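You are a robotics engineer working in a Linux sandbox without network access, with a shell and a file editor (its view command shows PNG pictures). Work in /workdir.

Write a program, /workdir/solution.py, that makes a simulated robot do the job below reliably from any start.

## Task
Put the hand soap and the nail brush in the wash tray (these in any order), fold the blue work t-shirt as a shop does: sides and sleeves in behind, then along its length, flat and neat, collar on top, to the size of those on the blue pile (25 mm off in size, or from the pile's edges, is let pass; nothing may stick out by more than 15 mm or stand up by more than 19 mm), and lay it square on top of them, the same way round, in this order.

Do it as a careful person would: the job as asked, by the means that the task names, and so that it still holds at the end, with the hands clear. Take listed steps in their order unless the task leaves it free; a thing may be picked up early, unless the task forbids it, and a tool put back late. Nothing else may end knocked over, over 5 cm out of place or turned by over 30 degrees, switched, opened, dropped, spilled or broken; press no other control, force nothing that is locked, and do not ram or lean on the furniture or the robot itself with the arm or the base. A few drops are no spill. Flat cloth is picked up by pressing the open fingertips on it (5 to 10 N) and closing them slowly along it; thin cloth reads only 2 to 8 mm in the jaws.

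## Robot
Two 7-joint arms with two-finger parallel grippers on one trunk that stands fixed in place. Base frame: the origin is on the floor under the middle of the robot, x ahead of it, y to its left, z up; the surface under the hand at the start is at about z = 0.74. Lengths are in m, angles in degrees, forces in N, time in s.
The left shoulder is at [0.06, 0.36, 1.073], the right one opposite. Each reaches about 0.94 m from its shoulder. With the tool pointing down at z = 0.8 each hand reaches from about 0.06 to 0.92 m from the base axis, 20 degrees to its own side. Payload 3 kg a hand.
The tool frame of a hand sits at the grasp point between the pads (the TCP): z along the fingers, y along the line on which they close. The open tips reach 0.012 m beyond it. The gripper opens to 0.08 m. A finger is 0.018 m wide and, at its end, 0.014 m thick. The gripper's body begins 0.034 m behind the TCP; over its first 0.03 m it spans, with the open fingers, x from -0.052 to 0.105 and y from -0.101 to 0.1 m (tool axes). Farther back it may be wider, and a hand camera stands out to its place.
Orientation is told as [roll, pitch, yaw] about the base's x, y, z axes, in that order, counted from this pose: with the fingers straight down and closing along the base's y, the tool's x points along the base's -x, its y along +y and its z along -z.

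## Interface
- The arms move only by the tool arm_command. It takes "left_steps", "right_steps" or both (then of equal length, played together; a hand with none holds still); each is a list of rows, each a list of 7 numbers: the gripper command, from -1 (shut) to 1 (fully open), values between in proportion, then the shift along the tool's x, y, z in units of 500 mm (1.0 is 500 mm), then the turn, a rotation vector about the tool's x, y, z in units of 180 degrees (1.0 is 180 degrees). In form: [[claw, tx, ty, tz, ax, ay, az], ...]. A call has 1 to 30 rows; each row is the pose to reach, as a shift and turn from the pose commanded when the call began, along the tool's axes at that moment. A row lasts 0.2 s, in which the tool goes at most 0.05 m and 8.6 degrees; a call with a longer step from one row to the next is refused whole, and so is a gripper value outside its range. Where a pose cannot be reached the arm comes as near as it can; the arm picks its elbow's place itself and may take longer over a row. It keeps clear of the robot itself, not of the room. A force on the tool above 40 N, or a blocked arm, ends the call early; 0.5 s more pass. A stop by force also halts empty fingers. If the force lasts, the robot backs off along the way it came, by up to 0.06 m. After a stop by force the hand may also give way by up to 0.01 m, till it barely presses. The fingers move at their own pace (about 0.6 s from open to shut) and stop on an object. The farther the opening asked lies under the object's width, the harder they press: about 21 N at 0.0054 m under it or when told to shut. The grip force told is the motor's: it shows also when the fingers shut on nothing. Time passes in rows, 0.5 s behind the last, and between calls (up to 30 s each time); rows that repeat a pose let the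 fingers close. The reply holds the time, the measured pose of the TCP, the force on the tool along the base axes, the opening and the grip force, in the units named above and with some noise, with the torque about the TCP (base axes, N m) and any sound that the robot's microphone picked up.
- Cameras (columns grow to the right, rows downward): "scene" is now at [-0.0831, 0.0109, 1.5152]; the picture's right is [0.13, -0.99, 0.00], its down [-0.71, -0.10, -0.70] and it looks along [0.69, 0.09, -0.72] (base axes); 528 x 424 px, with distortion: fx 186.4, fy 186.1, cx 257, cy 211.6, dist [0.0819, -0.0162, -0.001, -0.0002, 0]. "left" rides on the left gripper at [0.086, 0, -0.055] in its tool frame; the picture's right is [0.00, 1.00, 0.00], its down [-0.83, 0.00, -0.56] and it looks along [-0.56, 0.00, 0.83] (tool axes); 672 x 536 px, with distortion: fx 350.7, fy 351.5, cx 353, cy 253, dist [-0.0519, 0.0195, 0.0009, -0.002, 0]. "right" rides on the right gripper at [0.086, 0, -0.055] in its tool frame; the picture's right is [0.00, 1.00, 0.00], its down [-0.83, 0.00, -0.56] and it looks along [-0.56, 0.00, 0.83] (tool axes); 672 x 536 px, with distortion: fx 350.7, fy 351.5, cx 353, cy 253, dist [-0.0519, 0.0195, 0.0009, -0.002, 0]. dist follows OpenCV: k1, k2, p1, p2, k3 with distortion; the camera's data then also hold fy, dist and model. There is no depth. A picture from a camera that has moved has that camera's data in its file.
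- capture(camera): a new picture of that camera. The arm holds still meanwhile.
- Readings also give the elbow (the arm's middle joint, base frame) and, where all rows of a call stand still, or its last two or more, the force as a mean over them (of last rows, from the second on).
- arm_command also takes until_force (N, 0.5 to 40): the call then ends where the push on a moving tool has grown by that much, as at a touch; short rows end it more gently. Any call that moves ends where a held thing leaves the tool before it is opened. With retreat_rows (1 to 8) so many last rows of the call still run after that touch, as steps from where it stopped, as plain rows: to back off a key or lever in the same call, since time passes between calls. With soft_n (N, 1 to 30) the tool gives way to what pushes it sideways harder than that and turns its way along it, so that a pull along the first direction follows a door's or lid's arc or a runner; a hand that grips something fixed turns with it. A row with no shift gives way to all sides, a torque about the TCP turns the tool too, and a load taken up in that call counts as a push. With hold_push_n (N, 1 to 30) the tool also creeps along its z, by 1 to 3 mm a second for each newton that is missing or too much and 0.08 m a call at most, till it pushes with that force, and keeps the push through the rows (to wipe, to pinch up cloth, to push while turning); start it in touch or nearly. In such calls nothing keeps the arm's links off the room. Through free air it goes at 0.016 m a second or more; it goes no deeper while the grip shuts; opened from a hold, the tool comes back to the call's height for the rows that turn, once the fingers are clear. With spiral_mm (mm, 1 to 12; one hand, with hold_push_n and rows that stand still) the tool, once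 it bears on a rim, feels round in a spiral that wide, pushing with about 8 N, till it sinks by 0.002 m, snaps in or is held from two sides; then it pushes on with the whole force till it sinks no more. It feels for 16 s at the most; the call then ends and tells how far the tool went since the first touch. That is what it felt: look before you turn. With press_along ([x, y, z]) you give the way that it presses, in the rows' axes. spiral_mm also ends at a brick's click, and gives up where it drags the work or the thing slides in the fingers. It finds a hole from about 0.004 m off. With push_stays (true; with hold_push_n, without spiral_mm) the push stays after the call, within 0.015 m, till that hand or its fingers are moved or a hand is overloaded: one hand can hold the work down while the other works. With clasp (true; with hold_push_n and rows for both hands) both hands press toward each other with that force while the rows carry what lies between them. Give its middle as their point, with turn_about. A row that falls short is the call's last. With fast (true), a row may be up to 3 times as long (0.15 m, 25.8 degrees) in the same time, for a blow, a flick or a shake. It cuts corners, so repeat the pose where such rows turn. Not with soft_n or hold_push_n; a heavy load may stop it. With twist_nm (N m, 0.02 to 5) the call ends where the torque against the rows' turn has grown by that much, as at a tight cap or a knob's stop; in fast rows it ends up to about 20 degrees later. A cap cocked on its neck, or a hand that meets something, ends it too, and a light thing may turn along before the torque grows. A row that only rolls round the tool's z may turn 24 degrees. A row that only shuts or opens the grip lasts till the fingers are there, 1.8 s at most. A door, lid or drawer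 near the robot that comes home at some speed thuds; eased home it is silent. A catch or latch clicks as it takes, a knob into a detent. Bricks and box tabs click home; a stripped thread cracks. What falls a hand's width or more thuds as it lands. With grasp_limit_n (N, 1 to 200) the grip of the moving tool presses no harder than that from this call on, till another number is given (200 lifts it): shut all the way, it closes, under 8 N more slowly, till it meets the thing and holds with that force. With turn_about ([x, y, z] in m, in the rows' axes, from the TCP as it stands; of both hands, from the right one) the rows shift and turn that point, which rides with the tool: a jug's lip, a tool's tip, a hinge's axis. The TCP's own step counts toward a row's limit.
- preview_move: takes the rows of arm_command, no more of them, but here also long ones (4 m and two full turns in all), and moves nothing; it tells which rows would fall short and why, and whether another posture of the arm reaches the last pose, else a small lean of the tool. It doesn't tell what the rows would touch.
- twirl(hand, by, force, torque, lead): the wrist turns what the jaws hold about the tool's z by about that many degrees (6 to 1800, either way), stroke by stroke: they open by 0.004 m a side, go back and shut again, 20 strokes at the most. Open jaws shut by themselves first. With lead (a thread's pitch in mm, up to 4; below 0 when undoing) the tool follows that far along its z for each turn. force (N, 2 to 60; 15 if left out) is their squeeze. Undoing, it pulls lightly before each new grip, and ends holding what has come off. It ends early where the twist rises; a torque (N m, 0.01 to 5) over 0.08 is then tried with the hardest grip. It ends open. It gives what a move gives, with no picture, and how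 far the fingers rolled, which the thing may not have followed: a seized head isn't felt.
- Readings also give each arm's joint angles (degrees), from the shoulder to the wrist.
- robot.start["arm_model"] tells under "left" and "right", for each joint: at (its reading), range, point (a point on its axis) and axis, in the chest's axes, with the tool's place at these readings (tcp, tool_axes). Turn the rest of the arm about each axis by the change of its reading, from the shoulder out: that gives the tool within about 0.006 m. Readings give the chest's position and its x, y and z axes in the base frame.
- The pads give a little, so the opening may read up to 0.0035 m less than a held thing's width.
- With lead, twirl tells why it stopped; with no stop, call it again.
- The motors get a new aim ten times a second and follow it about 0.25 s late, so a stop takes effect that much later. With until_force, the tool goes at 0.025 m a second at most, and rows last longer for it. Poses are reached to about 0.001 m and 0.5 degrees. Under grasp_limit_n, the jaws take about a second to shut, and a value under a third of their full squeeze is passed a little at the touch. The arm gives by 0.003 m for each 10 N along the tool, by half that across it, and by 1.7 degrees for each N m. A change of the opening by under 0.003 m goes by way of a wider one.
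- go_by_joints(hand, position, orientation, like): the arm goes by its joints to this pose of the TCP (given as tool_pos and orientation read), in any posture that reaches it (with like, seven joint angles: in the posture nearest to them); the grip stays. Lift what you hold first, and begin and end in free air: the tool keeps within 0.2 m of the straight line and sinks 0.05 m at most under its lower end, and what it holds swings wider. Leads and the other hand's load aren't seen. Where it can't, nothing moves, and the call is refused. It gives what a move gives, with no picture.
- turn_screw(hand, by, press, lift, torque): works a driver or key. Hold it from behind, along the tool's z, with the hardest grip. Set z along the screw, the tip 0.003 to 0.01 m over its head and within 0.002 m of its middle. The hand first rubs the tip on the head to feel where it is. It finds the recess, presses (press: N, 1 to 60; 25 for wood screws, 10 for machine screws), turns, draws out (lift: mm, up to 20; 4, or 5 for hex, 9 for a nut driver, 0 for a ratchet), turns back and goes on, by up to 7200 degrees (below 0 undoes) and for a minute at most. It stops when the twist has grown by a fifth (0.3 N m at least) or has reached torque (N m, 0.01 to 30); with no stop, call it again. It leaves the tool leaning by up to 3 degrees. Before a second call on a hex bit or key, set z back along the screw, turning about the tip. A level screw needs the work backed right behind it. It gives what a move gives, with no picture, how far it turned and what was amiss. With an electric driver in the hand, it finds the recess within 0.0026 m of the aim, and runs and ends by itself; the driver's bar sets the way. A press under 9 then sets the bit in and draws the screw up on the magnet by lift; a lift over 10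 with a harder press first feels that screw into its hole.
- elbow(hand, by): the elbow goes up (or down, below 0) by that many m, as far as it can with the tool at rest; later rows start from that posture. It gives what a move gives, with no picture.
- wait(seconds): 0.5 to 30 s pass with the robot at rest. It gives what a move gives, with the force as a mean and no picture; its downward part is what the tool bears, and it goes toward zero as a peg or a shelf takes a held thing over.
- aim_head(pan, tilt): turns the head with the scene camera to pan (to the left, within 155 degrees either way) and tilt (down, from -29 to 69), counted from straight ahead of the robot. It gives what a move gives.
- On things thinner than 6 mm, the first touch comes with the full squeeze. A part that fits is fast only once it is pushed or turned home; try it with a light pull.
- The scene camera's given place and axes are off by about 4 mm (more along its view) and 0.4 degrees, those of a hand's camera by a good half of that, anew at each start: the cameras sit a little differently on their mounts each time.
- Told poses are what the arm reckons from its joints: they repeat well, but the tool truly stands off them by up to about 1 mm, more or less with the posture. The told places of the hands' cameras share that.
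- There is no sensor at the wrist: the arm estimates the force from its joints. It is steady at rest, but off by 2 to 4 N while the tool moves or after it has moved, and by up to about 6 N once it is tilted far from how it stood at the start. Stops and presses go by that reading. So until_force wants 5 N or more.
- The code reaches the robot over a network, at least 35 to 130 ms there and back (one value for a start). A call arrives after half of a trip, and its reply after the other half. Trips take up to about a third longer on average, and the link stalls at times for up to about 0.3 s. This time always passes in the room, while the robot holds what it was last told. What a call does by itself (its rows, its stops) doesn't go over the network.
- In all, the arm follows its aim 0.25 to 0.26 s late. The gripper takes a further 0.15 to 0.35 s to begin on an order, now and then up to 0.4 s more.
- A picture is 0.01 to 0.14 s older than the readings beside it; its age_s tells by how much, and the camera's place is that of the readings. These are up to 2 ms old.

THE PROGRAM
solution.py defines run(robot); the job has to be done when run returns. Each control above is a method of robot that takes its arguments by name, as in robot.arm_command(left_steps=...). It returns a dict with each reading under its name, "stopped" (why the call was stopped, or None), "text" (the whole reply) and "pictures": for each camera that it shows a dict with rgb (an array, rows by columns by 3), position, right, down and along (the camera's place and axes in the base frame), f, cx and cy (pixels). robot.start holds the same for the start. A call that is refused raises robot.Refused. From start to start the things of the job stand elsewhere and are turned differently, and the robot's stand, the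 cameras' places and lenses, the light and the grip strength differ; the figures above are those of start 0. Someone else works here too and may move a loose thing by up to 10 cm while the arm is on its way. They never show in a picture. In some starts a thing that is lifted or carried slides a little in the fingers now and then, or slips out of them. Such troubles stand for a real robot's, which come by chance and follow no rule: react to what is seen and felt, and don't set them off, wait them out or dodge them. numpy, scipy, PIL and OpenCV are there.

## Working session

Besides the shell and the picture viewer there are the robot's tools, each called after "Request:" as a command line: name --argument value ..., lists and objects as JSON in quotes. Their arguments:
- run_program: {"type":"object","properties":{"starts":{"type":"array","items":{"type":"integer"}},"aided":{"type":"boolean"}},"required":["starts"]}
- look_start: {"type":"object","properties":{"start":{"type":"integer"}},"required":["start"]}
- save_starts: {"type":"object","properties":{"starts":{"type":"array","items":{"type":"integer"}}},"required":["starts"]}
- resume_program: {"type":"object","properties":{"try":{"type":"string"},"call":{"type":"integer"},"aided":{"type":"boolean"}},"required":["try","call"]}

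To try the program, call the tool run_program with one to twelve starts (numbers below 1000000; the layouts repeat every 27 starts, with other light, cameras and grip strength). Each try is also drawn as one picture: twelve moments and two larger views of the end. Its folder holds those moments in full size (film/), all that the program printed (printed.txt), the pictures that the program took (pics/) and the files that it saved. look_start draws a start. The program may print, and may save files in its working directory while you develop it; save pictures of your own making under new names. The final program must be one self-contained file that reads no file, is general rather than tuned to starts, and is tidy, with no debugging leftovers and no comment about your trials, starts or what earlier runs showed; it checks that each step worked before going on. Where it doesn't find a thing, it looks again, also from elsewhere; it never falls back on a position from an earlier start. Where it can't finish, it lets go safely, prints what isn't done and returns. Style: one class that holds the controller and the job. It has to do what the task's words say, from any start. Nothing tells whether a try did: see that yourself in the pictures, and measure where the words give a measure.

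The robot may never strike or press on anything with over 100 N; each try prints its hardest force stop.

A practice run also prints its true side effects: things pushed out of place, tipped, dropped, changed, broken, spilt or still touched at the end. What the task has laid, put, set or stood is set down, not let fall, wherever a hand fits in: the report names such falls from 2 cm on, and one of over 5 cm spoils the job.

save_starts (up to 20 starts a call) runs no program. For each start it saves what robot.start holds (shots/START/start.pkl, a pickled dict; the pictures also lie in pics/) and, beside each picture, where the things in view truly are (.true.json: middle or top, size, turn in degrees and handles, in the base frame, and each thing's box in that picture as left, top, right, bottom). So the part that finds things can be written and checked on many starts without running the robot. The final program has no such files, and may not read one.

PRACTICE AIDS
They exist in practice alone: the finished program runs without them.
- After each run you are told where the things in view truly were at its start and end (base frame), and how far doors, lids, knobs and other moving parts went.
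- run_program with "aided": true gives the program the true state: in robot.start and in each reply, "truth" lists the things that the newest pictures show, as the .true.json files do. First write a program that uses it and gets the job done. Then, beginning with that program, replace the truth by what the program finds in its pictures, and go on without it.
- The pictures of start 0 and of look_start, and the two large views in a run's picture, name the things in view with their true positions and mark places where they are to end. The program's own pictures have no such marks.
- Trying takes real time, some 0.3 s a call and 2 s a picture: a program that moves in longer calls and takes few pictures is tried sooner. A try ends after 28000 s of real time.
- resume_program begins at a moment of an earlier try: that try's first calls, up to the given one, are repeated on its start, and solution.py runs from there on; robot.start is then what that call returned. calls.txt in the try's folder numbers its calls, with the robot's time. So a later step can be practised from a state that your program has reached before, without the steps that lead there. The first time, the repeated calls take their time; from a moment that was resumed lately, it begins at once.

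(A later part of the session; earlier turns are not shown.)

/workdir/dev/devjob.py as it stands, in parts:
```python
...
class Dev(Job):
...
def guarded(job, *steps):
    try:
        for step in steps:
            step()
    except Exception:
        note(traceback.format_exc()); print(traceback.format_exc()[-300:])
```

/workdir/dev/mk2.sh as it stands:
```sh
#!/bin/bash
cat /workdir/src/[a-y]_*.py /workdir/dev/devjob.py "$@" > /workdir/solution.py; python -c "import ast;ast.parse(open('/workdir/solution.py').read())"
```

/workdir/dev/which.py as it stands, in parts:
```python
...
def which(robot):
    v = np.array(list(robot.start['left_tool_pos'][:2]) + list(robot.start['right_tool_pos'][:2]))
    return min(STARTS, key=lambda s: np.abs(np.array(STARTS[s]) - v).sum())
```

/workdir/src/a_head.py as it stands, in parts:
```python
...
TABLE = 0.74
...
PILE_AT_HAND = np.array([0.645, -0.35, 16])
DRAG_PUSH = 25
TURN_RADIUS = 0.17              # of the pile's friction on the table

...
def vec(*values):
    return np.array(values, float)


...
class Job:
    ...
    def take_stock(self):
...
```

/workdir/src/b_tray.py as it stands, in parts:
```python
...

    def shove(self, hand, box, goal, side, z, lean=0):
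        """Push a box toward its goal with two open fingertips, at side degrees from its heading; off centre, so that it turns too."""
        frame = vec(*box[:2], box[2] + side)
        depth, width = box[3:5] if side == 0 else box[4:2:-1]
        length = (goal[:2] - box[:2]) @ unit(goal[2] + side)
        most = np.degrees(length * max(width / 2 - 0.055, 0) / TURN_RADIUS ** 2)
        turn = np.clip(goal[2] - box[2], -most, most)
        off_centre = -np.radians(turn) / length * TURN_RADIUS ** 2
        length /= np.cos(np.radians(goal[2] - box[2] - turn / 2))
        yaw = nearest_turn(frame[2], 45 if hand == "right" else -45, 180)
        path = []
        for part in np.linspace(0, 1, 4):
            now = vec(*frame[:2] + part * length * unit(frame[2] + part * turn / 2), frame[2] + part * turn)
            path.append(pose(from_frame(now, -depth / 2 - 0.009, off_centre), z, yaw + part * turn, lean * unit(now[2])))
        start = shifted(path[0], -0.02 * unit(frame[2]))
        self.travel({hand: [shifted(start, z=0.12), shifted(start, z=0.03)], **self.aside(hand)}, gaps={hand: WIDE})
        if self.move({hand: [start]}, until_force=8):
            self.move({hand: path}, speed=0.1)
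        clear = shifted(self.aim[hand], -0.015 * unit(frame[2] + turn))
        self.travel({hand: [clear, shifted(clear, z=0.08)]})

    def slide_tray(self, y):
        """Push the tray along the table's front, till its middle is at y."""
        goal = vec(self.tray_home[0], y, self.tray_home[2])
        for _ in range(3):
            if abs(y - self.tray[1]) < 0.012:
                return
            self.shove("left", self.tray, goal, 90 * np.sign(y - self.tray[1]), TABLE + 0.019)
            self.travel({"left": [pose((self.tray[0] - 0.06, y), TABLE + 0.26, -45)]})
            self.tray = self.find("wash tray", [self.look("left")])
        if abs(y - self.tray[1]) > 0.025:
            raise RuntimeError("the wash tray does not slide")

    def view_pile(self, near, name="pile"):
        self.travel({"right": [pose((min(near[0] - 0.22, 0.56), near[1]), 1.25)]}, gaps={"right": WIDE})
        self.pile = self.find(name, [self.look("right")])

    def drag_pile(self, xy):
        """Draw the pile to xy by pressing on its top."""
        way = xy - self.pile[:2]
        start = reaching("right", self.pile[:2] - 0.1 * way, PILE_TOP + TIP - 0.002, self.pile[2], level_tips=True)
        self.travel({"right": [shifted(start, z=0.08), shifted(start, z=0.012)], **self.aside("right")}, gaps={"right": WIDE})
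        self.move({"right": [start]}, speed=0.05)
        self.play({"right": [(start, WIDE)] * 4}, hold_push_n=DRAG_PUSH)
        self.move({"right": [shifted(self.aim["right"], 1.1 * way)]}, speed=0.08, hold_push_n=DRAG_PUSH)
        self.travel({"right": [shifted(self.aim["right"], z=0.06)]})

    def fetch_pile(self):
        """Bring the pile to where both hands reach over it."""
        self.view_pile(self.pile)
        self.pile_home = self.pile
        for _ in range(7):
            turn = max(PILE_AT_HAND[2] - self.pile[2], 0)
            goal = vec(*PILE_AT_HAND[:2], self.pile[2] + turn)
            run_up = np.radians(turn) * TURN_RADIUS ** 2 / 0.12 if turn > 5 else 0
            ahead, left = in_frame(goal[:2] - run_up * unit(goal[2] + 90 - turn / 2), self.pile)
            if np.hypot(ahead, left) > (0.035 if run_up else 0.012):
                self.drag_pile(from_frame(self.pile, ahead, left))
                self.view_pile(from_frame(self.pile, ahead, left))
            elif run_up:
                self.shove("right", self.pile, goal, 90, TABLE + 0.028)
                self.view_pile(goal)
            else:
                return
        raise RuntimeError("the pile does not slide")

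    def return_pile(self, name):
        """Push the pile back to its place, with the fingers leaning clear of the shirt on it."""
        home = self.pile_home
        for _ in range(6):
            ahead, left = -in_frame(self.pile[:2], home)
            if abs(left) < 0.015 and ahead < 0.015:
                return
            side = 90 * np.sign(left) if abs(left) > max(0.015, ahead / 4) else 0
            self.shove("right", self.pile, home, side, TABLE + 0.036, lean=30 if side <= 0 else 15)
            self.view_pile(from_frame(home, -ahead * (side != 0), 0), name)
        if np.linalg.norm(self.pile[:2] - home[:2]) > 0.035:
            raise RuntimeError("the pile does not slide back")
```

Request:
run_program --starts '[12,8,7,9]' --aided true

```text
start 12: the program ran to its end; ended at 194 s after 104 calls; force stops 5, the hardest at 40 N; side effects: shop pile was pushed out of place; wash tray was pushed out of place; picture: runs/017_start12/film.png
truly, at the start (base frame, m): hand soap middle [0.681, -0.228, 0.752], turned -87.0 degrees; wash tray top [0.695, 0.33, 0.744], turned -90.0 degrees; nail brush middle [0.59, -0.306, 0.753], turned -72.0 degrees; blue work t-shirt middle [0.768, -0.025, 0.764], its own corners (two of the hem, then the upper outer ends) [[0.737, 0.15, 0.75], [0.764, 0.064, 0.741], [0.823, 0.102, 0.741], [0.798, 0.021, 0.784]], the middle of its top edge [0.762, 0.011, 0.776], 22% lying open; wash tray middle [0.695, 0.33, 0.751], turned -90.0 degrees; folded blue t-shirt middle [0.853, -0.525, 0.769], turned -104.0 degrees; folded blue t-shirt middle [0.854, -0.529, 0.749], turned -106.0 degrees
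truly, at the end (base frame, m): hand soap middle [0.724, 0.644, 0.756], turned -90.0 degrees; wash tray top [0.695, 0.647, 0.744], turned -90.0 degrees; nail brush middle [0.659, 0.645, 0.757], turned -90.0 degrees; blue work t-shirt middle [0.768, -0.025, 0.764], its own corners (two of the hem, then the upper outer ends) [[0.737, 0.15, 0.75], [0.764, 0.064, 0.741], [0.823, 0.102, 0.741], [0.798, 0.021, 0.784]], the middle of its top edge [0.762, 0.011, 0.776], 22% lying open; wash tray middle [0.695, 0.647, 0.751], turned -90.0 degrees
Traceback (most recent call last):
  File "solution.py", line 695, in guarded
    step()
    ~~~~^^
  File "solution.py", line 480, in fetch_pile
    raise RuntimeError("the pile does not slide")
RuntimeError: the pile does not slide

start 8: the program ran to its end; ended at 183 s after 101 calls; force stops 6, the hardest at 40 N; side effects: shop pile was pushed out of place; wash tray was pushed out of place; picture: runs/017_start8/film.png
truly, at the start (base frame, m): hand soap middle [0.609, -0.075, 0.752], turned -69.0 degrees; wash tray top [0.695, 0.33, 0.744], turned -90.0 degrees; nail brush middle [0.633, -0.225, 0.753], turned -119.0 degrees; blue work t-shirt middle [0.768, -0.025, 0.764], its own corners (two of the hem, then the upper outer ends) [[0.737, 0.15, 0.75], [0.764, 0.064, 0.741], [0.823, 0.102, 0.741], [0.798, 0.021, 0.784]], the middle of its top edge [0.762, 0.011, 0.776], 22% lying open; wash tray middle [0.695, 0.33, 0.751], turned -90.0 degrees; folded blue t-shirt middle [0.776, -0.525, 0.769], turned -78.0 degrees; folded blue t-shirt middle [0.781, -0.526, 0.749], turned -81.0 degrees
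truly, at the end (base frame, m): hand soap middle [0.723, 0.65, 0.756], turned -90.0 degrees; wash tray top [0.696, 0.652, 0.744], turned -90.0 degrees; nail brush middle [0.663, 0.653, 0.757], turned -89.0 degrees; blue work t-shirt middle [0.768, -0.025, 0.764], its own corners (two of the hem, then the upper outer ends) [[0.737, 0.15, 0.75], [0.764, 0.064, 0.741], [0.823, 0.102, 0.741], [0.798, 0.021, 0.784]], the middle of its top edge [0.762, 0.011, 0.776], 22% lying open; wash tray middle [0.696, 0.652, 0.751], turned -90.0 degrees
Traceback (most recent call last):
  File "solution.py", line 695, in guarded
    step()
    ~~~~^^
  File "solution.py", line 480, in fetch_pile
    raise RuntimeError("the pile does not slide")
RuntimeError: the pile does not slide

start 7: the program ran to its end; ended at 188 s after 104 calls; force stops 5, the hardest at 40 N; side effects: shop pile was pushed out of place; wash tray was pushed out of place; picture: runs/017_start7/film.png
truly, at the start (base frame, m): hand soap middle [0.593, -0.199, 0.752], turned -76.0 degrees; wash tray top [0.695, 0.33, 0.744], turned -90.0 degrees; nail brush middle [0.585, -0.336, 0.753], turned -104.0 degrees; blue work t-shirt middle [0.768, -0.025, 0.764], its own corners (two of the hem, then the upper outer ends) [[0.737, 0.15, 0.75], [0.764, 0.064, 0.741], [0.823, 0.102, 0.741], [0.798, 0.021, 0.784]], the middle of its top edge [0.762, 0.011, 0.776], 22% lying open; wash tray middle [0.695, 0.33, 0.751], turned -90.0 degrees; folded blue t-shirt middle [0.831, -0.421, 0.769], turned -96.0 degrees
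truly, at the end (base frame, m): hand soap middle [0.722, 0.628, 0.756], turned -90.0 degrees; wash tray top [0.695, 0.635, 0.744], turned -90.0 degrees; nail brush middle [0.656, 0.644, 0.757], turned -91.0 degrees; blue work t-shirt middle [0.768, -0.025, 0.764], its own corners (two of the hem, then the upper outer ends) [[0.737, 0.15, 0.75], [0.764, 0.064, 0.741], [0.823, 0.102, 0.741], [0.798, 0.021, 0.784]], the middle of its top edge [0.762, 0.011, 0.776], 22% lying open; wash tray middle [0.695, 0.635, 0.751], turned -90.0 degrees
Traceback (most recent call last):
  File "solution.py", line 695, in guarded
    step()
    ~~~~^^
  File "solution.py", line 480, in fetch_pile
    raise RuntimeError("the pile does not slide")
RuntimeError: the pile does not slide

start 9: the program ran to its end; ended at 157 s after 79 calls; force stops 0; side effects: shop pile was pushed out of place; shop pile was pushed out of place; wash tray was pushed out of place; picture: runs/017_start9/film.png
truly, at the start (base frame, m): hand soap middle [0.613, -0.108, 0.752], turned -87.0 degrees; wash tray top [0.695, 0.33, 0.744], turned -90.0 degrees; nail brush middle [0.612, -0.259, 0.753], turned -103.0 degrees; blue work t-shirt middle [0.768, -0.025, 0.764], its own corners (two of the hem, then the upper outer ends) [[0.737, 0.15, 0.75], [0.764, 0.064, 0.741], [0.823, 0.102, 0.741], [0.798, 0.021, 0.784]], the middle of its top edge [0.762, 0.011, 0.776], 22% lying open; wash tray middle [0.695, 0.33, 0.751], turned -90.0 degrees; folded blue t-shirt middle [0.835, -0.532, 0.769], turned -82.0 degrees; folded blue t-shirt middle [0.839, -0.531, 0.749], turned -84.0 degrees
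truly, at the end (base frame, m): hand soap middle [0.719, 0.633, 0.756], turned -88.0 degrees; wash tray top [0.695, 0.643, 0.744], turned -90.0 degrees; nail brush middle [0.658, 0.642, 0.757], turned -90.0 degrees; blue work t-shirt middle [0.768, -0.025, 0.764], its own corners (two of the hem, then the upper outer ends) [[0.737, 0.15, 0.75], [0.764, 0.064, 0.741], [0.823, 0.102, 0.741], [0.798, 0.021, 0.784]], the middle of its top edge [0.762, 0.011, 0.776], 22% lying open
^^^^^^^^^
  File "solution.py", line 451, in view_pile
    self.pile = self.find(name, [self.look("right")])
                ~~~~~~~~~^^^^^^^^^^^^^^^^^^^^^^^^^^^^
  File "solution.py", line 303, in find
    raise RuntimeError(f"the {name} is not to be seen")
RuntimeError: the pile is not to be seen
```

```bash
cd /workdir; for s in 12 8 7 9; do echo == $s; sed -n '/fetch_pile/,$p' runs/017_start$s/log.txt | grep -E "spot|true pile|STOP|OFF|Error|drag_pile.*hold|shove" | cut -c1-150 | grep -v "^#.*shove  $" ; tail -3 runs/017_start$s/log.txt | head -1 | cut -c1-100; done
```

```text
== 12
   spot pile [  0.834  -0.523 -12.724   0.348   0.282]
#60 t=110.2 r=228 fetch_pile>drag_pile {'hold_push_n': 25} 
#61 t=114.1 r=238 fetch_pile>drag_pile {'hold_push_n': 25} 
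      r [ 0.659 -0.558  0.788] [-12.   7.  -2.] op 0.0799 F [13.5, 2.1, 26.3]  OFF [ 0.01   0.002 -0.     0.2    1.47  -0.299]
      r [ 0.65  -0.56   0.833] [-12.   6.  -1.] op 0.0799 F [0.7, -0.9, 0.8]  OFF [-0.009 -0.002 -0.015 -0.2   -1.373  0.277]
   spot pile [  0.643  -0.56  -14.036   0.345   0.278]
#66 t=125.2 r=253 fetch_pile>shove {'until_force': 8} 
#67 t=128.1 r=258 fetch_pile>shove  STOP stopped in row 12 (right hand): the force on the tool passed its limit
      r [ 0.783 -0.598  0.771] [98. -1. -0.] op 0.0799 F [0.5, 0.4, 2.7]  OFF [-0.009 -0.039  0.003 -5.301 -0.694 -0.091]
   spot pile [ 0.638 -0.467  8.584  0.344  0.29 ]
#72 t=139.6 r=274 fetch_pile>shove {'until_force': 8} 
   spot pile [ 0.627 -0.438 16.699  0.347  0.288]
#79 t=152.9 r=293 fetch_pile>drag_pile {'hold_push_n': 25} 
#80 t=153.9 r=296 fetch_pile>drag_pile {'hold_push_n': 25} STOP stopped in row 3 (right hand): the force on the tool passed its limit 
      r [ 0.628 -0.438  0.788] [16.  0.  0.] op 0.0799 F [-2.2, -0.4, 6.7]  OFF [-0.017  0.002  0.001  0.     0.     0.   ]
   spot pile [ 0.629 -0.439 16.699  0.345  0.288]
#86 t=165.1 r=316 fetch_pile>drag_pile {'hold_push_n': 25} 
#87 t=166.1 r=319 fetch_pile>drag_pile {'hold_push_n': 25} STOP stopped in row 2 (right hand): the force on the tool passed its limit 
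      r [ 0.628 -0.439  0.788] [17.  0.  0.] op 0.0799 F [-1.5, 0.1, 5.4]  OFF [-0.017  0.001  0.001  0.     0.     0.   ]
   spot pile [ 0.629 -0.442 18.435  0.346  0.287]
#93 t=177.3 r=334 fetch_pile>drag_pile {'hold_push_n': 25} 
#94 t=178.2 r=336 fetch_pile>drag_pile {'hold_push_n': 25} STOP stopped in row 2 (right hand): the force on the tool passed its limit 
      r [ 0.628 -0.443  0.788] [18. -0. -0.] op 0.0799 F [-1.2, 0.5, 6.5]  OFF [-0.016 -0.002  0.001  0.    -0.19  -0.063]
   spot pile [ 0.63  -0.44  17.526  0.346  0.287]
#100 t=188.7 r=348 fetch_pile>drag_pile {'hold_push_n': 25} 
#101 t=189.6 r=349 fetch_pile>drag_pile {'hold_push_n': 25} STOP stopped in row 2 (right hand): the force on the tool passed its limit 
      r [ 0.629 -0.44   0.788] [18.  0.  0.] op 0.0799 F [-3.9, -0.3, 7.5]  OFF [-0.016 -0.     0.001  0.    -0.095 -0.03 ]
   spot pile [ 0.63  -0.442 18.435  0.346  0.288]
    raise RuntimeError("the pile does not slide")
RuntimeError: the pile does not slide
    raise RuntimeError("the pile does not slide")
== 8
   spot pile [ 0.76  -0.533 12.095  0.352  0.281]
#47 t=87.8 r=162 fetch_pile>drag_pile {'hold_push_n': 25} 
#48 t=89.2 r=165 fetch_pile>drag_pile {'hold_push_n': 25} STOP stopped in row 5 (right hand): the force on the tool passed its limit 
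      r [ 0.762 -0.533  0.789] [12.  1.  0.] op 0.0799 F [-3.2, 0.7, 2.9]  OFF [ 0.117 -0.093  0.002 -0.3    0.489  0.102]
   spot pile [ 0.754 -0.53  11.31   0.351  0.277]
#54 t=100.6 r=182 fetch_pile>drag_pile {'hold_push_n': 25} 
#55 t=101.9 r=186 fetch_pile>drag_pile {'hold_push_n': 25} STOP stopped in row 4 (right hand): the force on the tool passed its limit 
      r [ 0.763 -0.536  0.788] [11.  0.  0.] op 0.0799 F [-1.3, 0.7, 5.3]  OFF [ 0.118 -0.096  0.001  0.     0.294  0.058]
   spot pile None
   spot pile None
   spot pile [ 0.757 -0.529 11.634  0.352  0.278]
#64 t=116.3 r=209 fetch_pile>drag_pile {'hold_push_n': 25} 
#65 t=117.6 r=212 fetch_pile>drag_pile {'hold_push_n': 25} STOP stopped in row 4 (right hand): the force on the tool passed its limit 
      r [ 0.761 -0.532  0.788] [11.  0.  0.] op 0.0799 F [-2.1, 2.2, 4.3]  OFF [ 0.117 -0.092  0.001 -0.3    0.294  0.058]
   spot pile None
   spot pile None
   spot pile [ 0.756 -0.527 11.31   0.352  0.278]
#74 t=132.0 r=236 fetch_pile>drag_pile {'hold_push_n': 25} 
#75 t=133.4 r=240 fetch_pile>drag_pile {'hold_push_n': 25} STOP stopped in row 4 (right hand): the force on the tool passed its limit 
      r [ 0.759 -0.529  0.789] [11.  1.  0.] op 0.0799 F [-2.1, -0.6, 2.3]  OFF [ 0.114 -0.089  0.002 -0.1    0.588  0.118]
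   spot pile None
   spot pile None
   spot pile [ 0.753 -0.524 11.31   0.35   0.278]
#84 t=148.4 r=266 fetch_pile>drag_pile {'hold_push_n': 25} 
#85 t=149.7 r=270 fetch_pile>drag_pile {'hold_push_n': 25} STOP stopped in row 4 (right hand): the force on the tool passed its limit 
      r [ 0.76  -0.53   0.789] [11.  0.  0.] op 0.0797 F [-5.0, 1.5, 6.7]  OFF [ 0.115 -0.09   0.001 -0.1    0.392  0.078]
   spot pile [ 0.748 -0.524 11.31   0.351  0.277]
#91 t=161.8 r=289 fetch_pile>drag_pile {'hold_push_n': 25} 
#92 t=165.4 r=298 fetch_pile>drag_pile {'hold_push_n': 25} STOP stopped in row 13 (right hand): the force on the tool passed its limit
      r [ 0.653 -0.445  0.789] [11.  1.  0.] op 0.0799 F [-1.3, -0.3, 4.9]  OFF [ 0.007 -0.004  0.002 -0.1    0.785  0.152]
   spot pile [ 0.646 -0.438 10.954  0.354  0.282]
#97 t=176.4 r=315 fetch_pile>shove {'until_force': 8} 
   spot pile [ 0.644 -0.437 11.889  0.353  0.283]
    raise RuntimeError("the pile does not slide")
RuntimeError: the pile does not slide
    raise RuntimeError("the pile does not slide")
== 7
   spot pile [ 0.814 -0.426 -6.34   0.353  0.284]
#56 t=101.4 r=162 fetch_pile>drag_pile {'hold_push_n': 25} 
#57 t=103.0 r=167 fetch_pile>drag_pile {'hold_push_n': 25} STOP stopped in row 5 (right hand): the force on the tool passed its limit 
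      r [ 0.813 -0.429  0.789] [-6.  1. -0.] op 0.08 F [-2.5, 1.2, 1.9]  OFF [ 0.16   0.105  0.002 -0.1    0.696 -0.077]
   spot pile None
   spot pile None
   spot pile [ 0.804 -0.43  -7.125  0.351  0.282]
#66 t=117.6 r=190 fetch_pile>drag_pile {'hold_push_n': 25} 
#67 t=121.3 r=199 fetch_pile>drag_pile {'hold_push_n': 25} 
      r [ 0.661 -0.535  0.787] [-7.  1. -0.] op 0.08 F [9.5, 7.4, 25.7]  OFF [ 0.008  0.003 -0.     0.4    0.794 -0.098]
      r [ 0.654 -0.538  0.832] [-7. -0.  0.] op 0.08 F [-0.7, -0.5, -2.2]  OFF [-0.008 -0.004 -0.015 -0.3   -0.967  0.322]
   spot pile [ 0.642 -0.547 -6.116  0.353  0.284]
#72 t=131.7 r=213 fetch_pile>shove {'until_force': 8} 
   spot pile [ 0.62  -0.452 18.435  0.353  0.279]
#79 t=147.1 r=238 fetch_pile>drag_pile {'hold_push_n': 25} 
#80 t=148.0 r=241 fetch_pile>drag_pile {'hold_push_n': 25} STOP stopped in row 3 (right hand): the force on the tool passed its limit 
      r [ 0.62  -0.453  0.788] [18. -0. -0.] op 0.0798 F [-4.5, 0.7, 6.8]  OFF [-0.026 -0.013  0.001  0.    -0.095 -0.032]
   spot pile [ 0.621 -0.453 19.335  0.354  0.279]
#86 t=159.3 r=259 fetch_pile>drag_pile {'hold_push_n': 25} 
#87 t=160.2 r=262 fetch_pile>drag_pile {'hold_push_n': 25} STOP stopped in row 3 (right hand): the force on the tool passed its limit 
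      r [ 0.619 -0.455  0.788] [19. -0. -0.] op 0.08 F [-3.5, 0.1, 7.5]  OFF [-0.025 -0.015  0.001  0.    -0.094 -0.033]
   spot pile [ 0.621 -0.451 18.435  0.354  0.279]
#92 t=169.3 r=275 fetch_pile>drag_pile  STOP stopped in row 3 (right hand): the force on the tool passed its limit 
#93 t=170.7 r=278 fetch_pile>drag_pile {'hold_push_n': 25} 
#94 t=171.8 r=281 fetch_pile>drag_pile {'hold_push_n': 25} STOP stopped in row 3 (right hand): the force on the tool passed its limit 
      r [ 0.622 -0.453  0.788] [18. -0. -0.] op 0.08 F [-2.9, -1.6, 6.0]  OFF [-0.024 -0.013  0.001  0.    -0.19  -0.062]
   spot pile [ 0.621 -0.453 19.179  0.354  0.279]
#100 t=182.2 r=296 fetch_pile>drag_pile {'hold_push_n': 25} 
#101 t=183.6 r=300 fetch_pile>drag_pile {'hold_push_n': 25} 
      r [ 0.645 -0.441  0.836] [19.  0.  0.] op 0.08 F [-0.6, 0.3, -1.7]  OFF [ 0.001  0.004 -0.011  0.1    0.     0.   ]
   spot pile [ 0.646 -0.443 19.093  0.354  0.279]
    raise RuntimeError("the pile does not slide")
RuntimeError: the pile does not slide
    raise RuntimeError("the pile does not slide")
== 9
   spot pile [ 0.815 -0.541  8.366  0.351  0.281]
#47 t=87.3 r=132 fetch_pile>drag_pile {'hold_push_n': 25} 
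#48 t=91.1 r=142 fetch_pile>drag_pile {'hold_push_n': 25} 
      r [ 0.662 -0.474  0.787] [8. 3. 0.] op 0.0798 F [16.7, -4.4, 26.8]  OFF [ 0.009 -0.003 -0.    -0.4    1.289  0.172]
      r [ 0.655 -0.47   0.831] [9. 2. 0.] op 0.08 F [1.3, -0.2, -1.6]  OFF [-0.007  0.004 -0.016  0.398 -1.175 -0.256]
   spot pile [ 0.646 -0.467  7.595  0.351  0.281]
#53 t=102.5 r=157 fetch_pile>shove {'until_force': 8} 
   spot pile [ 0.638 -0.443 15.255  0.352  0.28 ]
#59 t=117.3 r=174 return_pile>shove {'until_force': 8} 
   spot pile [  0.658  -0.533 -78.69    0.375   0.349]
#65 t=132.7 r=197 return_pile>shove {'until_force': 8} 
   spot pile None
   spot pile None
   spot pile None
   spot pile None
   spot pile None
   spot pile None
   spot pile None
    raise RuntimeError(f"the {name} is not to be seen")
RuntimeError: the pile is not to be seen
    raise RuntimeError(f"the {name} is not to be seen")
```

View /workdir/runs/017_start9/film.png

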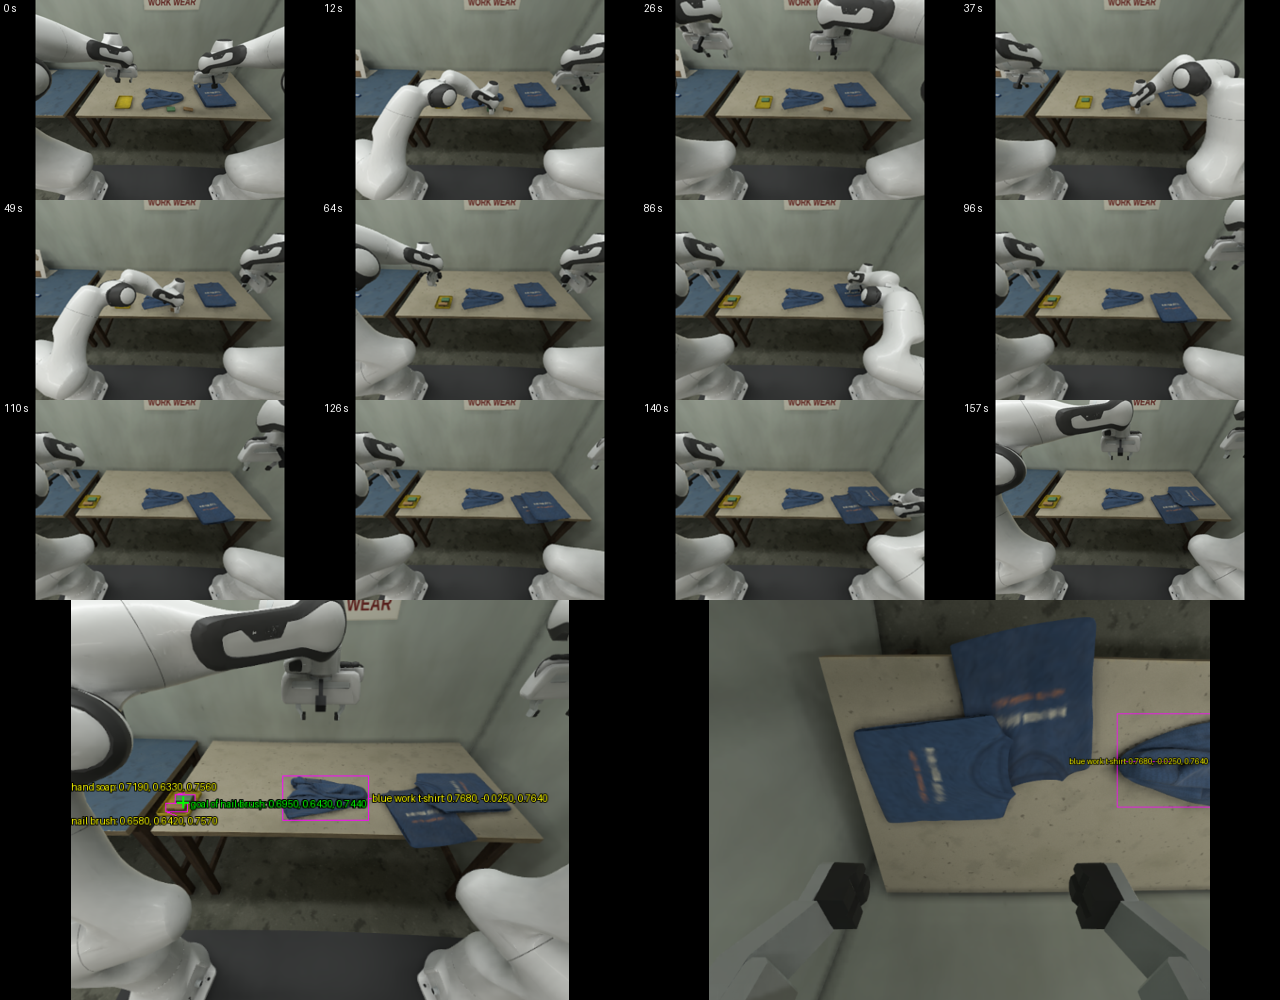

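```bash
cd /workdir; grep -A1 -E "drag_pile" runs/017_start8/log.txt | cut -c1-140 | head -30;  grep -A1 -E "drag_pile" runs/017_start9/log.txt | cut -c1-140 | head -12; grep -A1 "#67 " runs/017_start12/log.txt; grep -A1 "#66 " runs/017_start12/log.txt;  grep -A1 -E "#(59|60|61) " runs/017_start9/log.txt
```

```text
#45 t=85.2 r=156 fetch_pile>drag_pile  
      r [ 0.771 -0.542  0.8  ] [12.  0.  0.] op 0.0799 F [-0.1, 0.4, -0.8] 
--
#46 t=86.4 r=158 fetch_pile>drag_pile  
      r [ 0.771 -0.542  0.79 ] [12.  0.  0.] op 0.0799 F [-2.5, -0.2, 1.7] 
#47 t=87.8 r=162 fetch_pile>drag_pile {'hold_push_n': 25} 
      r [ 0.771 -0.543  0.787] [12.  0.  0.] op 0.0799 F [-9.4, 0.4, 23.8] 
#48 t=89.2 r=165 fetch_pile>drag_pile {'hold_push_n': 25} STOP stopped in row 5 (right hand): the force on the tool passed its limit 
      r [ 0.762 -0.533  0.789] [12.  1.  0.] op 0.0799 F [-3.2, 0.7, 2.9]  OFF [ 0.117 -0.093  0.002 -0.3    0.489  0.102]
#49 t=90.4 r=167 fetch_pile>drag_pile  
      r [ 0.761 -0.534  0.848] [12.  1.  0.] op 0.0799 F [-1.4, 0.5, -1.6] 
--
#52 t=98.0 r=177 fetch_pile>drag_pile  
      r [ 0.762 -0.539  0.799] [11. -0.  0.] op 0.0799 F [1.3, 0.7, -0.4] 
--
#53 t=99.2 r=178 fetch_pile>drag_pile  
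      r [ 0.765 -0.539  0.79 ] [11. -0. -0.] op 0.0799 F [-0.8, -0.8, 4.6] 
#54 t=100.6 r=182 fetch_pile>drag_pile {'hold_push_n': 25} 
      r [ 0.766 -0.539  0.787] [11.  0.  0.] op 0.0799 F [-7.9, 2.9, 23.5] 
#55 t=101.9 r=186 fetch_pile>drag_pile {'hold_push_n': 25} STOP stopped in row 4 (right hand): the force on the tool passed its limit 
      r [ 0.763 -0.536  0.788] [11.  0.  0.] op 0.0799 F [-1.3, 0.7, 5.3]  OFF [ 0.118 -0.096  0.001  0.     0.294  0.058]
#56 t=103.0 r=188 fetch_pile>drag_pile  
      r [ 0.762 -0.537  0.846] [11.  0.  0.] op 0.0799 F [-1.3, -0.2, -0.8] 
--
#62 t=113.7 r=203 fetch_pile>drag_pile  
      r [ 0.767 -0.538  0.8  ] [11. -0.  0.] op 0.0799 F [-1.1, 0.7, -0.3] 
--
#63 t=114.9 r=205 fetch_pile>drag_pile  
      r [ 0.767 -0.538  0.79 ] [11. -0. -0.] op 0.0799 F [-3.5, 0.5, 4.4] 
#64 t=116.3 r=209 fetch_pile>drag_pile {'hold_push_n': 25} 
#45 t=84.0 r=125 fetch_pile>drag_pile  
      r [ 0.832 -0.548  0.801] [9. 2. 0.] op 0.08 F [3.3, -0.2, -1.6] 
--
#46 t=86.0 r=128 fetch_pile>drag_pile  
      r [ 0.832 -0.548  0.79 ] [9. 2. 0.] op 0.08 F [1.6, -1.3, 4.3] 
#47 t=87.3 r=132 fetch_pile>drag_pile {'hold_push_n': 25} 
      r [ 0.832 -0.548  0.788] [9. 2. 0.] op 0.0798 F [-9.0, -0.7, 23.5] 
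#48 t=91.1 r=142 fetch_pile>drag_pile {'hold_push_n': 25} 
      r [ 0.662 -0.474  0.787] [8. 3. 0.] op 0.0798 F [16.7, -4.4, 26.8]  OFF [ 0.009 -0.003 -0.    -0.4    1.289  0.172]
#49 t=93.0 r=146 fetch_pile>drag_pile  
      r [ 0.655 -0.47   0.831] [9. 2. 0.] op 0.08 F [1.3, -0.2, -1.6]  OFF [-0.007  0.004 -0.016  0.398 -1.175 -0.256]
#67 t=128.1 r=258 fetch_pile>shove  STOP stopped in row 12 (right hand): the force on the tool passed its limit
      r [ 0.783 -0.598  0.771] [98. -1. -0.] op 0.0799 F [0.5, 0.4, 2.7]  OFF [-0.009 -0.039  0.003 -5.301 -0.694 -0.091]
#66 t=125.2 r=253 fetch_pile>shove {'until_force': 8} 
      r [ 0.716 -0.752  0.768] [76. -0. -0.] op 0.0799 F [0.4, -0.3, 0.7] 
#59 t=117.3 r=174 return_pile>shove {'until_force': 8} 
      r [ 0.621 -0.273  0.777] [105.   8. -29.] op 0.08 F [5.1, -0.1, 0.6] 
#60 t=120.0 r=179 return_pile>shove  
      r [ 0.669 -0.412  0.777] [ 98.   4. -30.] op 0.08 F [3.6, 2.4, -1.0] 
#61 t=121.6 r=181 return_pile>shove  
      r [ 0.667 -0.398  0.856] [ 98.   4. -30.] op 0.08 F [3.2, -2.1, -3.0] 
```

```bash
cd /workdir
python - <<'E'
s=open('src/b_tray.py').read()
s=s.replace("speed=0.08, hold_push_n=DRAG_PUSH","speed=DRAG_SPEED, hold_push_n=DRAG_PUSH")
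s=s.replace('self.shove("right", self.pile, goal, 90, TABLE + 0.028)','self.shove("right", self.pile, goal, 90)')
s=s.replace('self.shove("right", self.pile, home, side, TABLE + 0.036, lean=30 if side <= 0 else 15)','self.shove("right", self.pile, home, side, lean=38 if side < 0 else 23)')
s=s.replace('90 * np.sign(y - self.tray[1]), TABLE + 0.019)','90 * np.sign(y - self.tray[1]))')
s=s.replace("def shove(self, hand, box, goal, side, z, lean=0):","def shove(self, hand, box, goal, side, lean=0):")
s=s.replace("off_centre), z, yaw + part * turn","off_centre), TABLE + (0.022 if lean else 0.018), yaw + part * turn")
open('src/b_tray.py','w').write(s)
s=open('src/a_head.py').read()
s=s.replace("DRAG_PUSH = 25\n","DRAG_PUSH, DRAG_SPEED = 20, 0.05\n")
open('src/a_head.py','w').write(s)
E
cat > dev/r6.py <<'E'

def run(robot):
    global DRAG_PUSH, DRAG_SPEED
    n = which(robot)
    DRAG_PUSH, DRAG_SPEED = {0: (20, 0.05), 3: (18, 0.08), 4: (22, 0.04), 5: (15, 0.05), 8: (20, 0.03), 12: (18, 0.05)}[n]
    j = Dev(robot)
    def go():
        j.take_stock(); j.view_pile(j.pile); j.pile_home = j.pile
        for xy in ((0.72, -0.6), (0.8, -0.55), (0.65, -0.6)):
            j.drag_pile(vec(*xy)); j.view_pile(xy)
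        j.shove("right", j.pile, j.pile + (0, 0.06, 10, 0, 0), 90); j.view_pile(j.pile)
        j.pile_home = vec(0.83, -0.62, j.pile[2] - 20)
        j.return_pile("pile")
    guarded(j, go)
E
dev/mk2.sh dev/which.py dev/r6.py
```

```text
(no output)
```

Request:
run_program --starts '[0,3,4,5,8,12]'

```text
start 0: the program ran to its end; ended at 120 s after 71 calls; force stops 3, the hardest at 40 N; side effects: none; picture: runs/018_start0/film.png
truly, at the start (base frame, m): hand soap middle [0.604, -0.107, 0.752], turned -89.0 degrees; wash tray top [0.695, 0.33, 0.744], turned -90.0 degrees; nail brush middle [0.621, -0.206, 0.753], turned -115.0 degrees; blue work t-shirt middle [0.768, -0.025, 0.764], its own corners (two of the hem, then the upper outer ends) [[0.737, 0.151, 0.75], [0.764, 0.064, 0.741], [0.823, 0.102, 0.741], [0.798, 0.022, 0.784]], the middle of its top edge [0.762, 0.011, 0.776], 22% lying open; wash tray middle [0.695, 0.33, 0.751], turned -90.0 degrees; folded blue t-shirt middle [0.803, -0.542, 0.769], turned -97.0 degrees; folded blue t-shirt middle [0.807, -0.555, 0.749], turned -99.0 degrees
truly, at the end (base frame, m): hand soap middle [0.604, -0.107, 0.752], turned -89.0 degrees; wash tray top [0.695, 0.33, 0.744], turned -90.0 degrees; nail brush middle [0.621, -0.206, 0.753], turned -115.0 degrees; blue work t-shirt middle [0.768, -0.025, 0.764], its own corners (two of the hem, then the upper outer ends) [[0.737, 0.151, 0.75], [0.764, 0.064, 0.741], [0.823, 0.102, 0.741], [0.798, 0.022, 0.784]], the middle of its top edge [0.762, 0.011, 0.776], 22% lying open; wash tray middle [0.695, 0.33, 0.751], turned -90.0 degrees
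  File "solution.py", line 695, in guarded
    step()
    ~~~~^^
  File "solution.py", line 715, in go
    j.return_pile("pile")
    ~~~~~~~~~~~~~^^^^^^^^
  File "solution.py", line 493, in return_pile
    raise RuntimeError("the pile does not slide back")
RuntimeError: the pile does not slide back

start 3: the program ran to its end; ended at 118 s after 71 calls; force stops 3, the hardest at 40 N; side effects: none; picture: runs/018_start3/film.png
truly, at the start (base frame, m): hand soap middle [0.617, -0.145, 0.752], turned -98.0 degrees; wash tray top [0.695, 0.33, 0.744], turned -90.0 degrees; nail brush middle [0.69, -0.271, 0.753], turned -102.0 degrees; blue work t-shirt middle [0.768, -0.025, 0.764], its own corners (two of the hem, then the upper outer ends) [[0.737, 0.15, 0.75], [0.764, 0.064, 0.741], [0.823, 0.102, 0.741], [0.798, 0.021, 0.784]], the middle of its top edge [0.762, 0.011, 0.776], 22% lying open; wash tray middle [0.695, 0.33, 0.751], turned -90.0 degrees
truly, at the end (base frame, m): hand soap middle [0.617, -0.145, 0.752], turned -98.0 degrees; wash tray top [0.695, 0.33, 0.744], turned -90.0 degrees; nail brush middle [0.69, -0.271, 0.753], turned -102.0 degrees; blue work t-shirt middle [0.768, -0.025, 0.764], its own corners (two of the hem, then the upper outer ends) [[0.737, 0.15, 0.75], [0.764, 0.064, 0.741], [0.823, 0.102, 0.741], [0.798, 0.021, 0.784]], the middle of its top edge [0.762, 0.011, 0.776], 22% lying open; wash tray middle [0.695, 0.33, 0.751], turned -90.0 degrees
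  File "solution.py", line 695, in guarded
    step()
    ~~~~^^
  File "solution.py", line 715, in go
    j.return_pile("pile")
    ~~~~~~~~~~~~~^^^^^^^^
  File "solution.py", line 493, in return_pile
    raise RuntimeError("the pile does not slide back")
RuntimeError: the pile does not slide back

start 4: the program ran to its end; ended at 151 s after 80 calls; force stops 6, the hardest at 40 N; side effects: shop pile was pushed out of place; picture: runs/018_start4/film.png
truly, at the start (base frame, m): hand soap middle [0.667, -0.247, 0.752], turned -103.0 degrees; wash tray top [0.695, 0.33, 0.744], turned -90.0 degrees; nail brush middle [0.585, -0.322, 0.753], turned -85.0 degrees; blue work t-shirt middle [0.768, -0.025, 0.764], its own corners (two of the hem, then the upper outer ends) [[0.737, 0.15, 0.75], [0.764, 0.064, 0.741], [0.823, 0.102, 0.741], [0.798, 0.021, 0.784]], the middle of its top edge [0.762, 0.011, 0.776], 22% lying open; wash tray middle [0.695, 0.33, 0.751], turned -90.0 degrees
truly, at the end (base frame, m): hand soap middle [0.667, -0.247, 0.752], turned -103.0 degrees; wash tray top [0.695, 0.33, 0.744], turned -90.0 degrees; nail brush middle [0.585, -0.322, 0.753], turned -85.0 degrees; blue work t-shirt middle [0.768, -0.025, 0.764], its own corners (two of the hem, then the upper outer ends) [[0.737, 0.15, 0.75], [0.764, 0.064, 0.741], [0.823, 0.102, 0.741], [0.798, 0.021, 0.784]], the middle of its top edge [0.762, 0.011, 0.776], 22% lying open; folded blue t-shirt middle [0.761, -0.603, 0.769], turned -100.0 degrees; folded blue t-shirt middle [0.763, -0.598, 0.749], turned -99.0 degrees; wash tray middle [0.695, 0.33, 0.751], turned -90.0 degrees
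  File "solution.py", line 695, in guarded
    step()
    ~~~~^^
  File "solution.py", line 715, in go
    j.return_pile("pile")
    ~~~~~~~~~~~~~^^^^^^^^
  File "solution.py", line 493, in return_pile
    raise RuntimeError("the pile does not slide back")
RuntimeError: the pile does not slide back

start 5: the program ran to its end; ended at 121 s after 71 calls; force stops 3, the hardest at 40 N; side effects: none; picture: runs/018_start5/film.png
truly, at the start (base frame, m): hand soap middle [0.675, -0.236, 0.752], turned -81.0 degrees; wash tray top [0.695, 0.33, 0.744], turned -90.0 degrees; nail brush middle [0.591, -0.269, 0.753], turned -115.0 degrees; blue work t-shirt middle [0.768, -0.025, 0.764], its own corners (two of the hem, then the upper outer ends) [[0.737, 0.15, 0.75], [0.764, 0.064, 0.741], [0.823, 0.102, 0.741], [0.798, 0.021, 0.784]], the middle of its top edge [0.762, 0.011, 0.776], 22% lying open; wash tray middle [0.695, 0.33, 0.751], turned -90.0 degrees
truly, at the end (base frame, m): hand soap middle [0.675, -0.236, 0.752], turned -81.0 degrees; wash tray top [0.695, 0.33, 0.744], turned -90.0 degrees; nail brush middle [0.591, -0.269, 0.753], turned -115.0 degrees; blue work t-shirt middle [0.768, -0.025, 0.764], its own corners (two of the hem, then the upper outer ends) [[0.737, 0.15, 0.75], [0.764, 0.064, 0.741], [0.823, 0.102, 0.741], [0.798, 0.021, 0.784]], the middle of its top edge [0.762, 0.011, 0.776], 22% lying open; wash tray middle [0.695, 0.33, 0.751], turned -90.0 degrees
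  File "solution.py", line 695, in guarded
    step()
    ~~~~^^
  File "solution.py", line 715, in go
    j.return_pile("pile")
    ~~~~~~~~~~~~~^^^^^^^^
  File "solution.py", line 493, in return_pile
    raise RuntimeError("the pile does not slide back")
RuntimeError: the pile does not slide back

start 8: the program ran to its end; ended at 140 s after 71 calls; force stops 3, the hardest at 40 N; side effects: none; picture: runs/018_start8/film.png
truly, at the start (base frame, m): hand soap middle [0.609, -0.075, 0.752], turned -69.0 degrees; wash tray top [0.695, 0.33, 0.744], turned -90.0 degrees; nail brush middle [0.633, -0.225, 0.753], turned -119.0 degrees; blue work t-shirt middle [0.768, -0.025, 0.764], its own corners (two of the hem, then the upper outer ends) [[0.737, 0.15, 0.75], [0.764, 0.064, 0.741], [0.823, 0.102, 0.741], [0.798, 0.021, 0.784]], the middle of its top edge [0.762, 0.011, 0.776], 22% lying open; wash tray middle [0.695, 0.33, 0.751], turned -90.0 degrees; folded blue t-shirt middle [0.776, -0.525, 0.769], turned -78.0 degrees; folded blue t-shirt middle [0.781, -0.526, 0.749], turned -81.0 degrees
truly, at the end (base frame, m): hand soap middle [0.609, -0.075, 0.752], turned -69.0 degrees; wash tray top [0.695, 0.33, 0.744], turned -90.0 degrees; nail brush middle [0.633, -0.225, 0.753], turned -119.0 degrees; blue work t-shirt middle [0.768, -0.025, 0.764], its own corners (two of the hem, then the upper outer ends) [[0.737, 0.15, 0.75], [0.764, 0.064, 0.741], [0.823, 0.102, 0.741], [0.798, 0.021, 0.784]], the middle of its top edge [0.762, 0.011, 0.776], 22% lying open; wash tray middle [0.695, 0.33, 0.751], turned -90.0 degrees
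  File "solution.py", line 695, in guarded
    step()
    ~~~~^^
  File "solution.py", line 715, in go
    j.return_pile("pile")
    ~~~~~~~~~~~~~^^^^^^^^
  File "solution.py", line 493, in return_pile
    raise RuntimeError("the pile does not slide back")
RuntimeError: the pile does not slide back

start 12: the program ran to its end; ended at 139 s after 68 calls; force stops 3, the hardest at 40 N; side effects: shop pile was pushed out of place; picture: runs/018_start12/film.png
truly, at the start (base frame, m): hand soap middle [0.681, -0.228, 0.752], turned -87.0 degrees; wash tray top [0.695, 0.33, 0.744], turned -90.0 degrees; nail brush middle [0.59, -0.306, 0.753], turned -72.0 degrees; blue work t-shirt middle [0.768, -0.025, 0.764], its own corners (two of the hem, then the upper outer ends) [[0.737, 0.15, 0.75], [0.764, 0.064, 0.741], [0.823, 0.102, 0.741], [0.798, 0.021, 0.784]], the middle of its top edge [0.762, 0.011, 0.776], 22% lying open; wash tray middle [0.695, 0.33, 0.751], turned -90.0 degrees; folded blue t-shirt middle [0.853, -0.525, 0.769], turned -104.0 degrees; folded blue t-shirt middle [0.854, -0.529, 0.749], turned -106.0 degrees
truly, at the end (base frame, m): hand soap middle [0.681, -0.228, 0.752], turned -87.0 degrees; wash tray top [0.695, 0.33, 0.744], turned -90.0 degrees; nail brush middle [0.59, -0.306, 0.753], turned -72.0 degrees; blue work t-shirt middle [0.768, -0.025, 0.764], its own corners (two of the hem, then the upper outer ends) [[0.737, 0.15, 0.75], [0.764, 0.064, 0.741], [0.823, 0.102, 0.741], [0.798, 0.021, 0.784]], the middle of its top edge [0.762, 0.011, 0.776], 22% lying open; wash tray middle [0.695, 0.33, 0.751], turned -90.0 degrees
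  File "solution.py", line 695, in guarded
    step()
    ~~~~^^
  File "solution.py", line 715, in go
    j.return_pile("pile")
    ~~~~~~~~~~~~~^^^^^^^^
  File "solution.py", line 493, in return_pile
    raise RuntimeError("the pile does not slide back")
RuntimeError: the pile does not slide back
```

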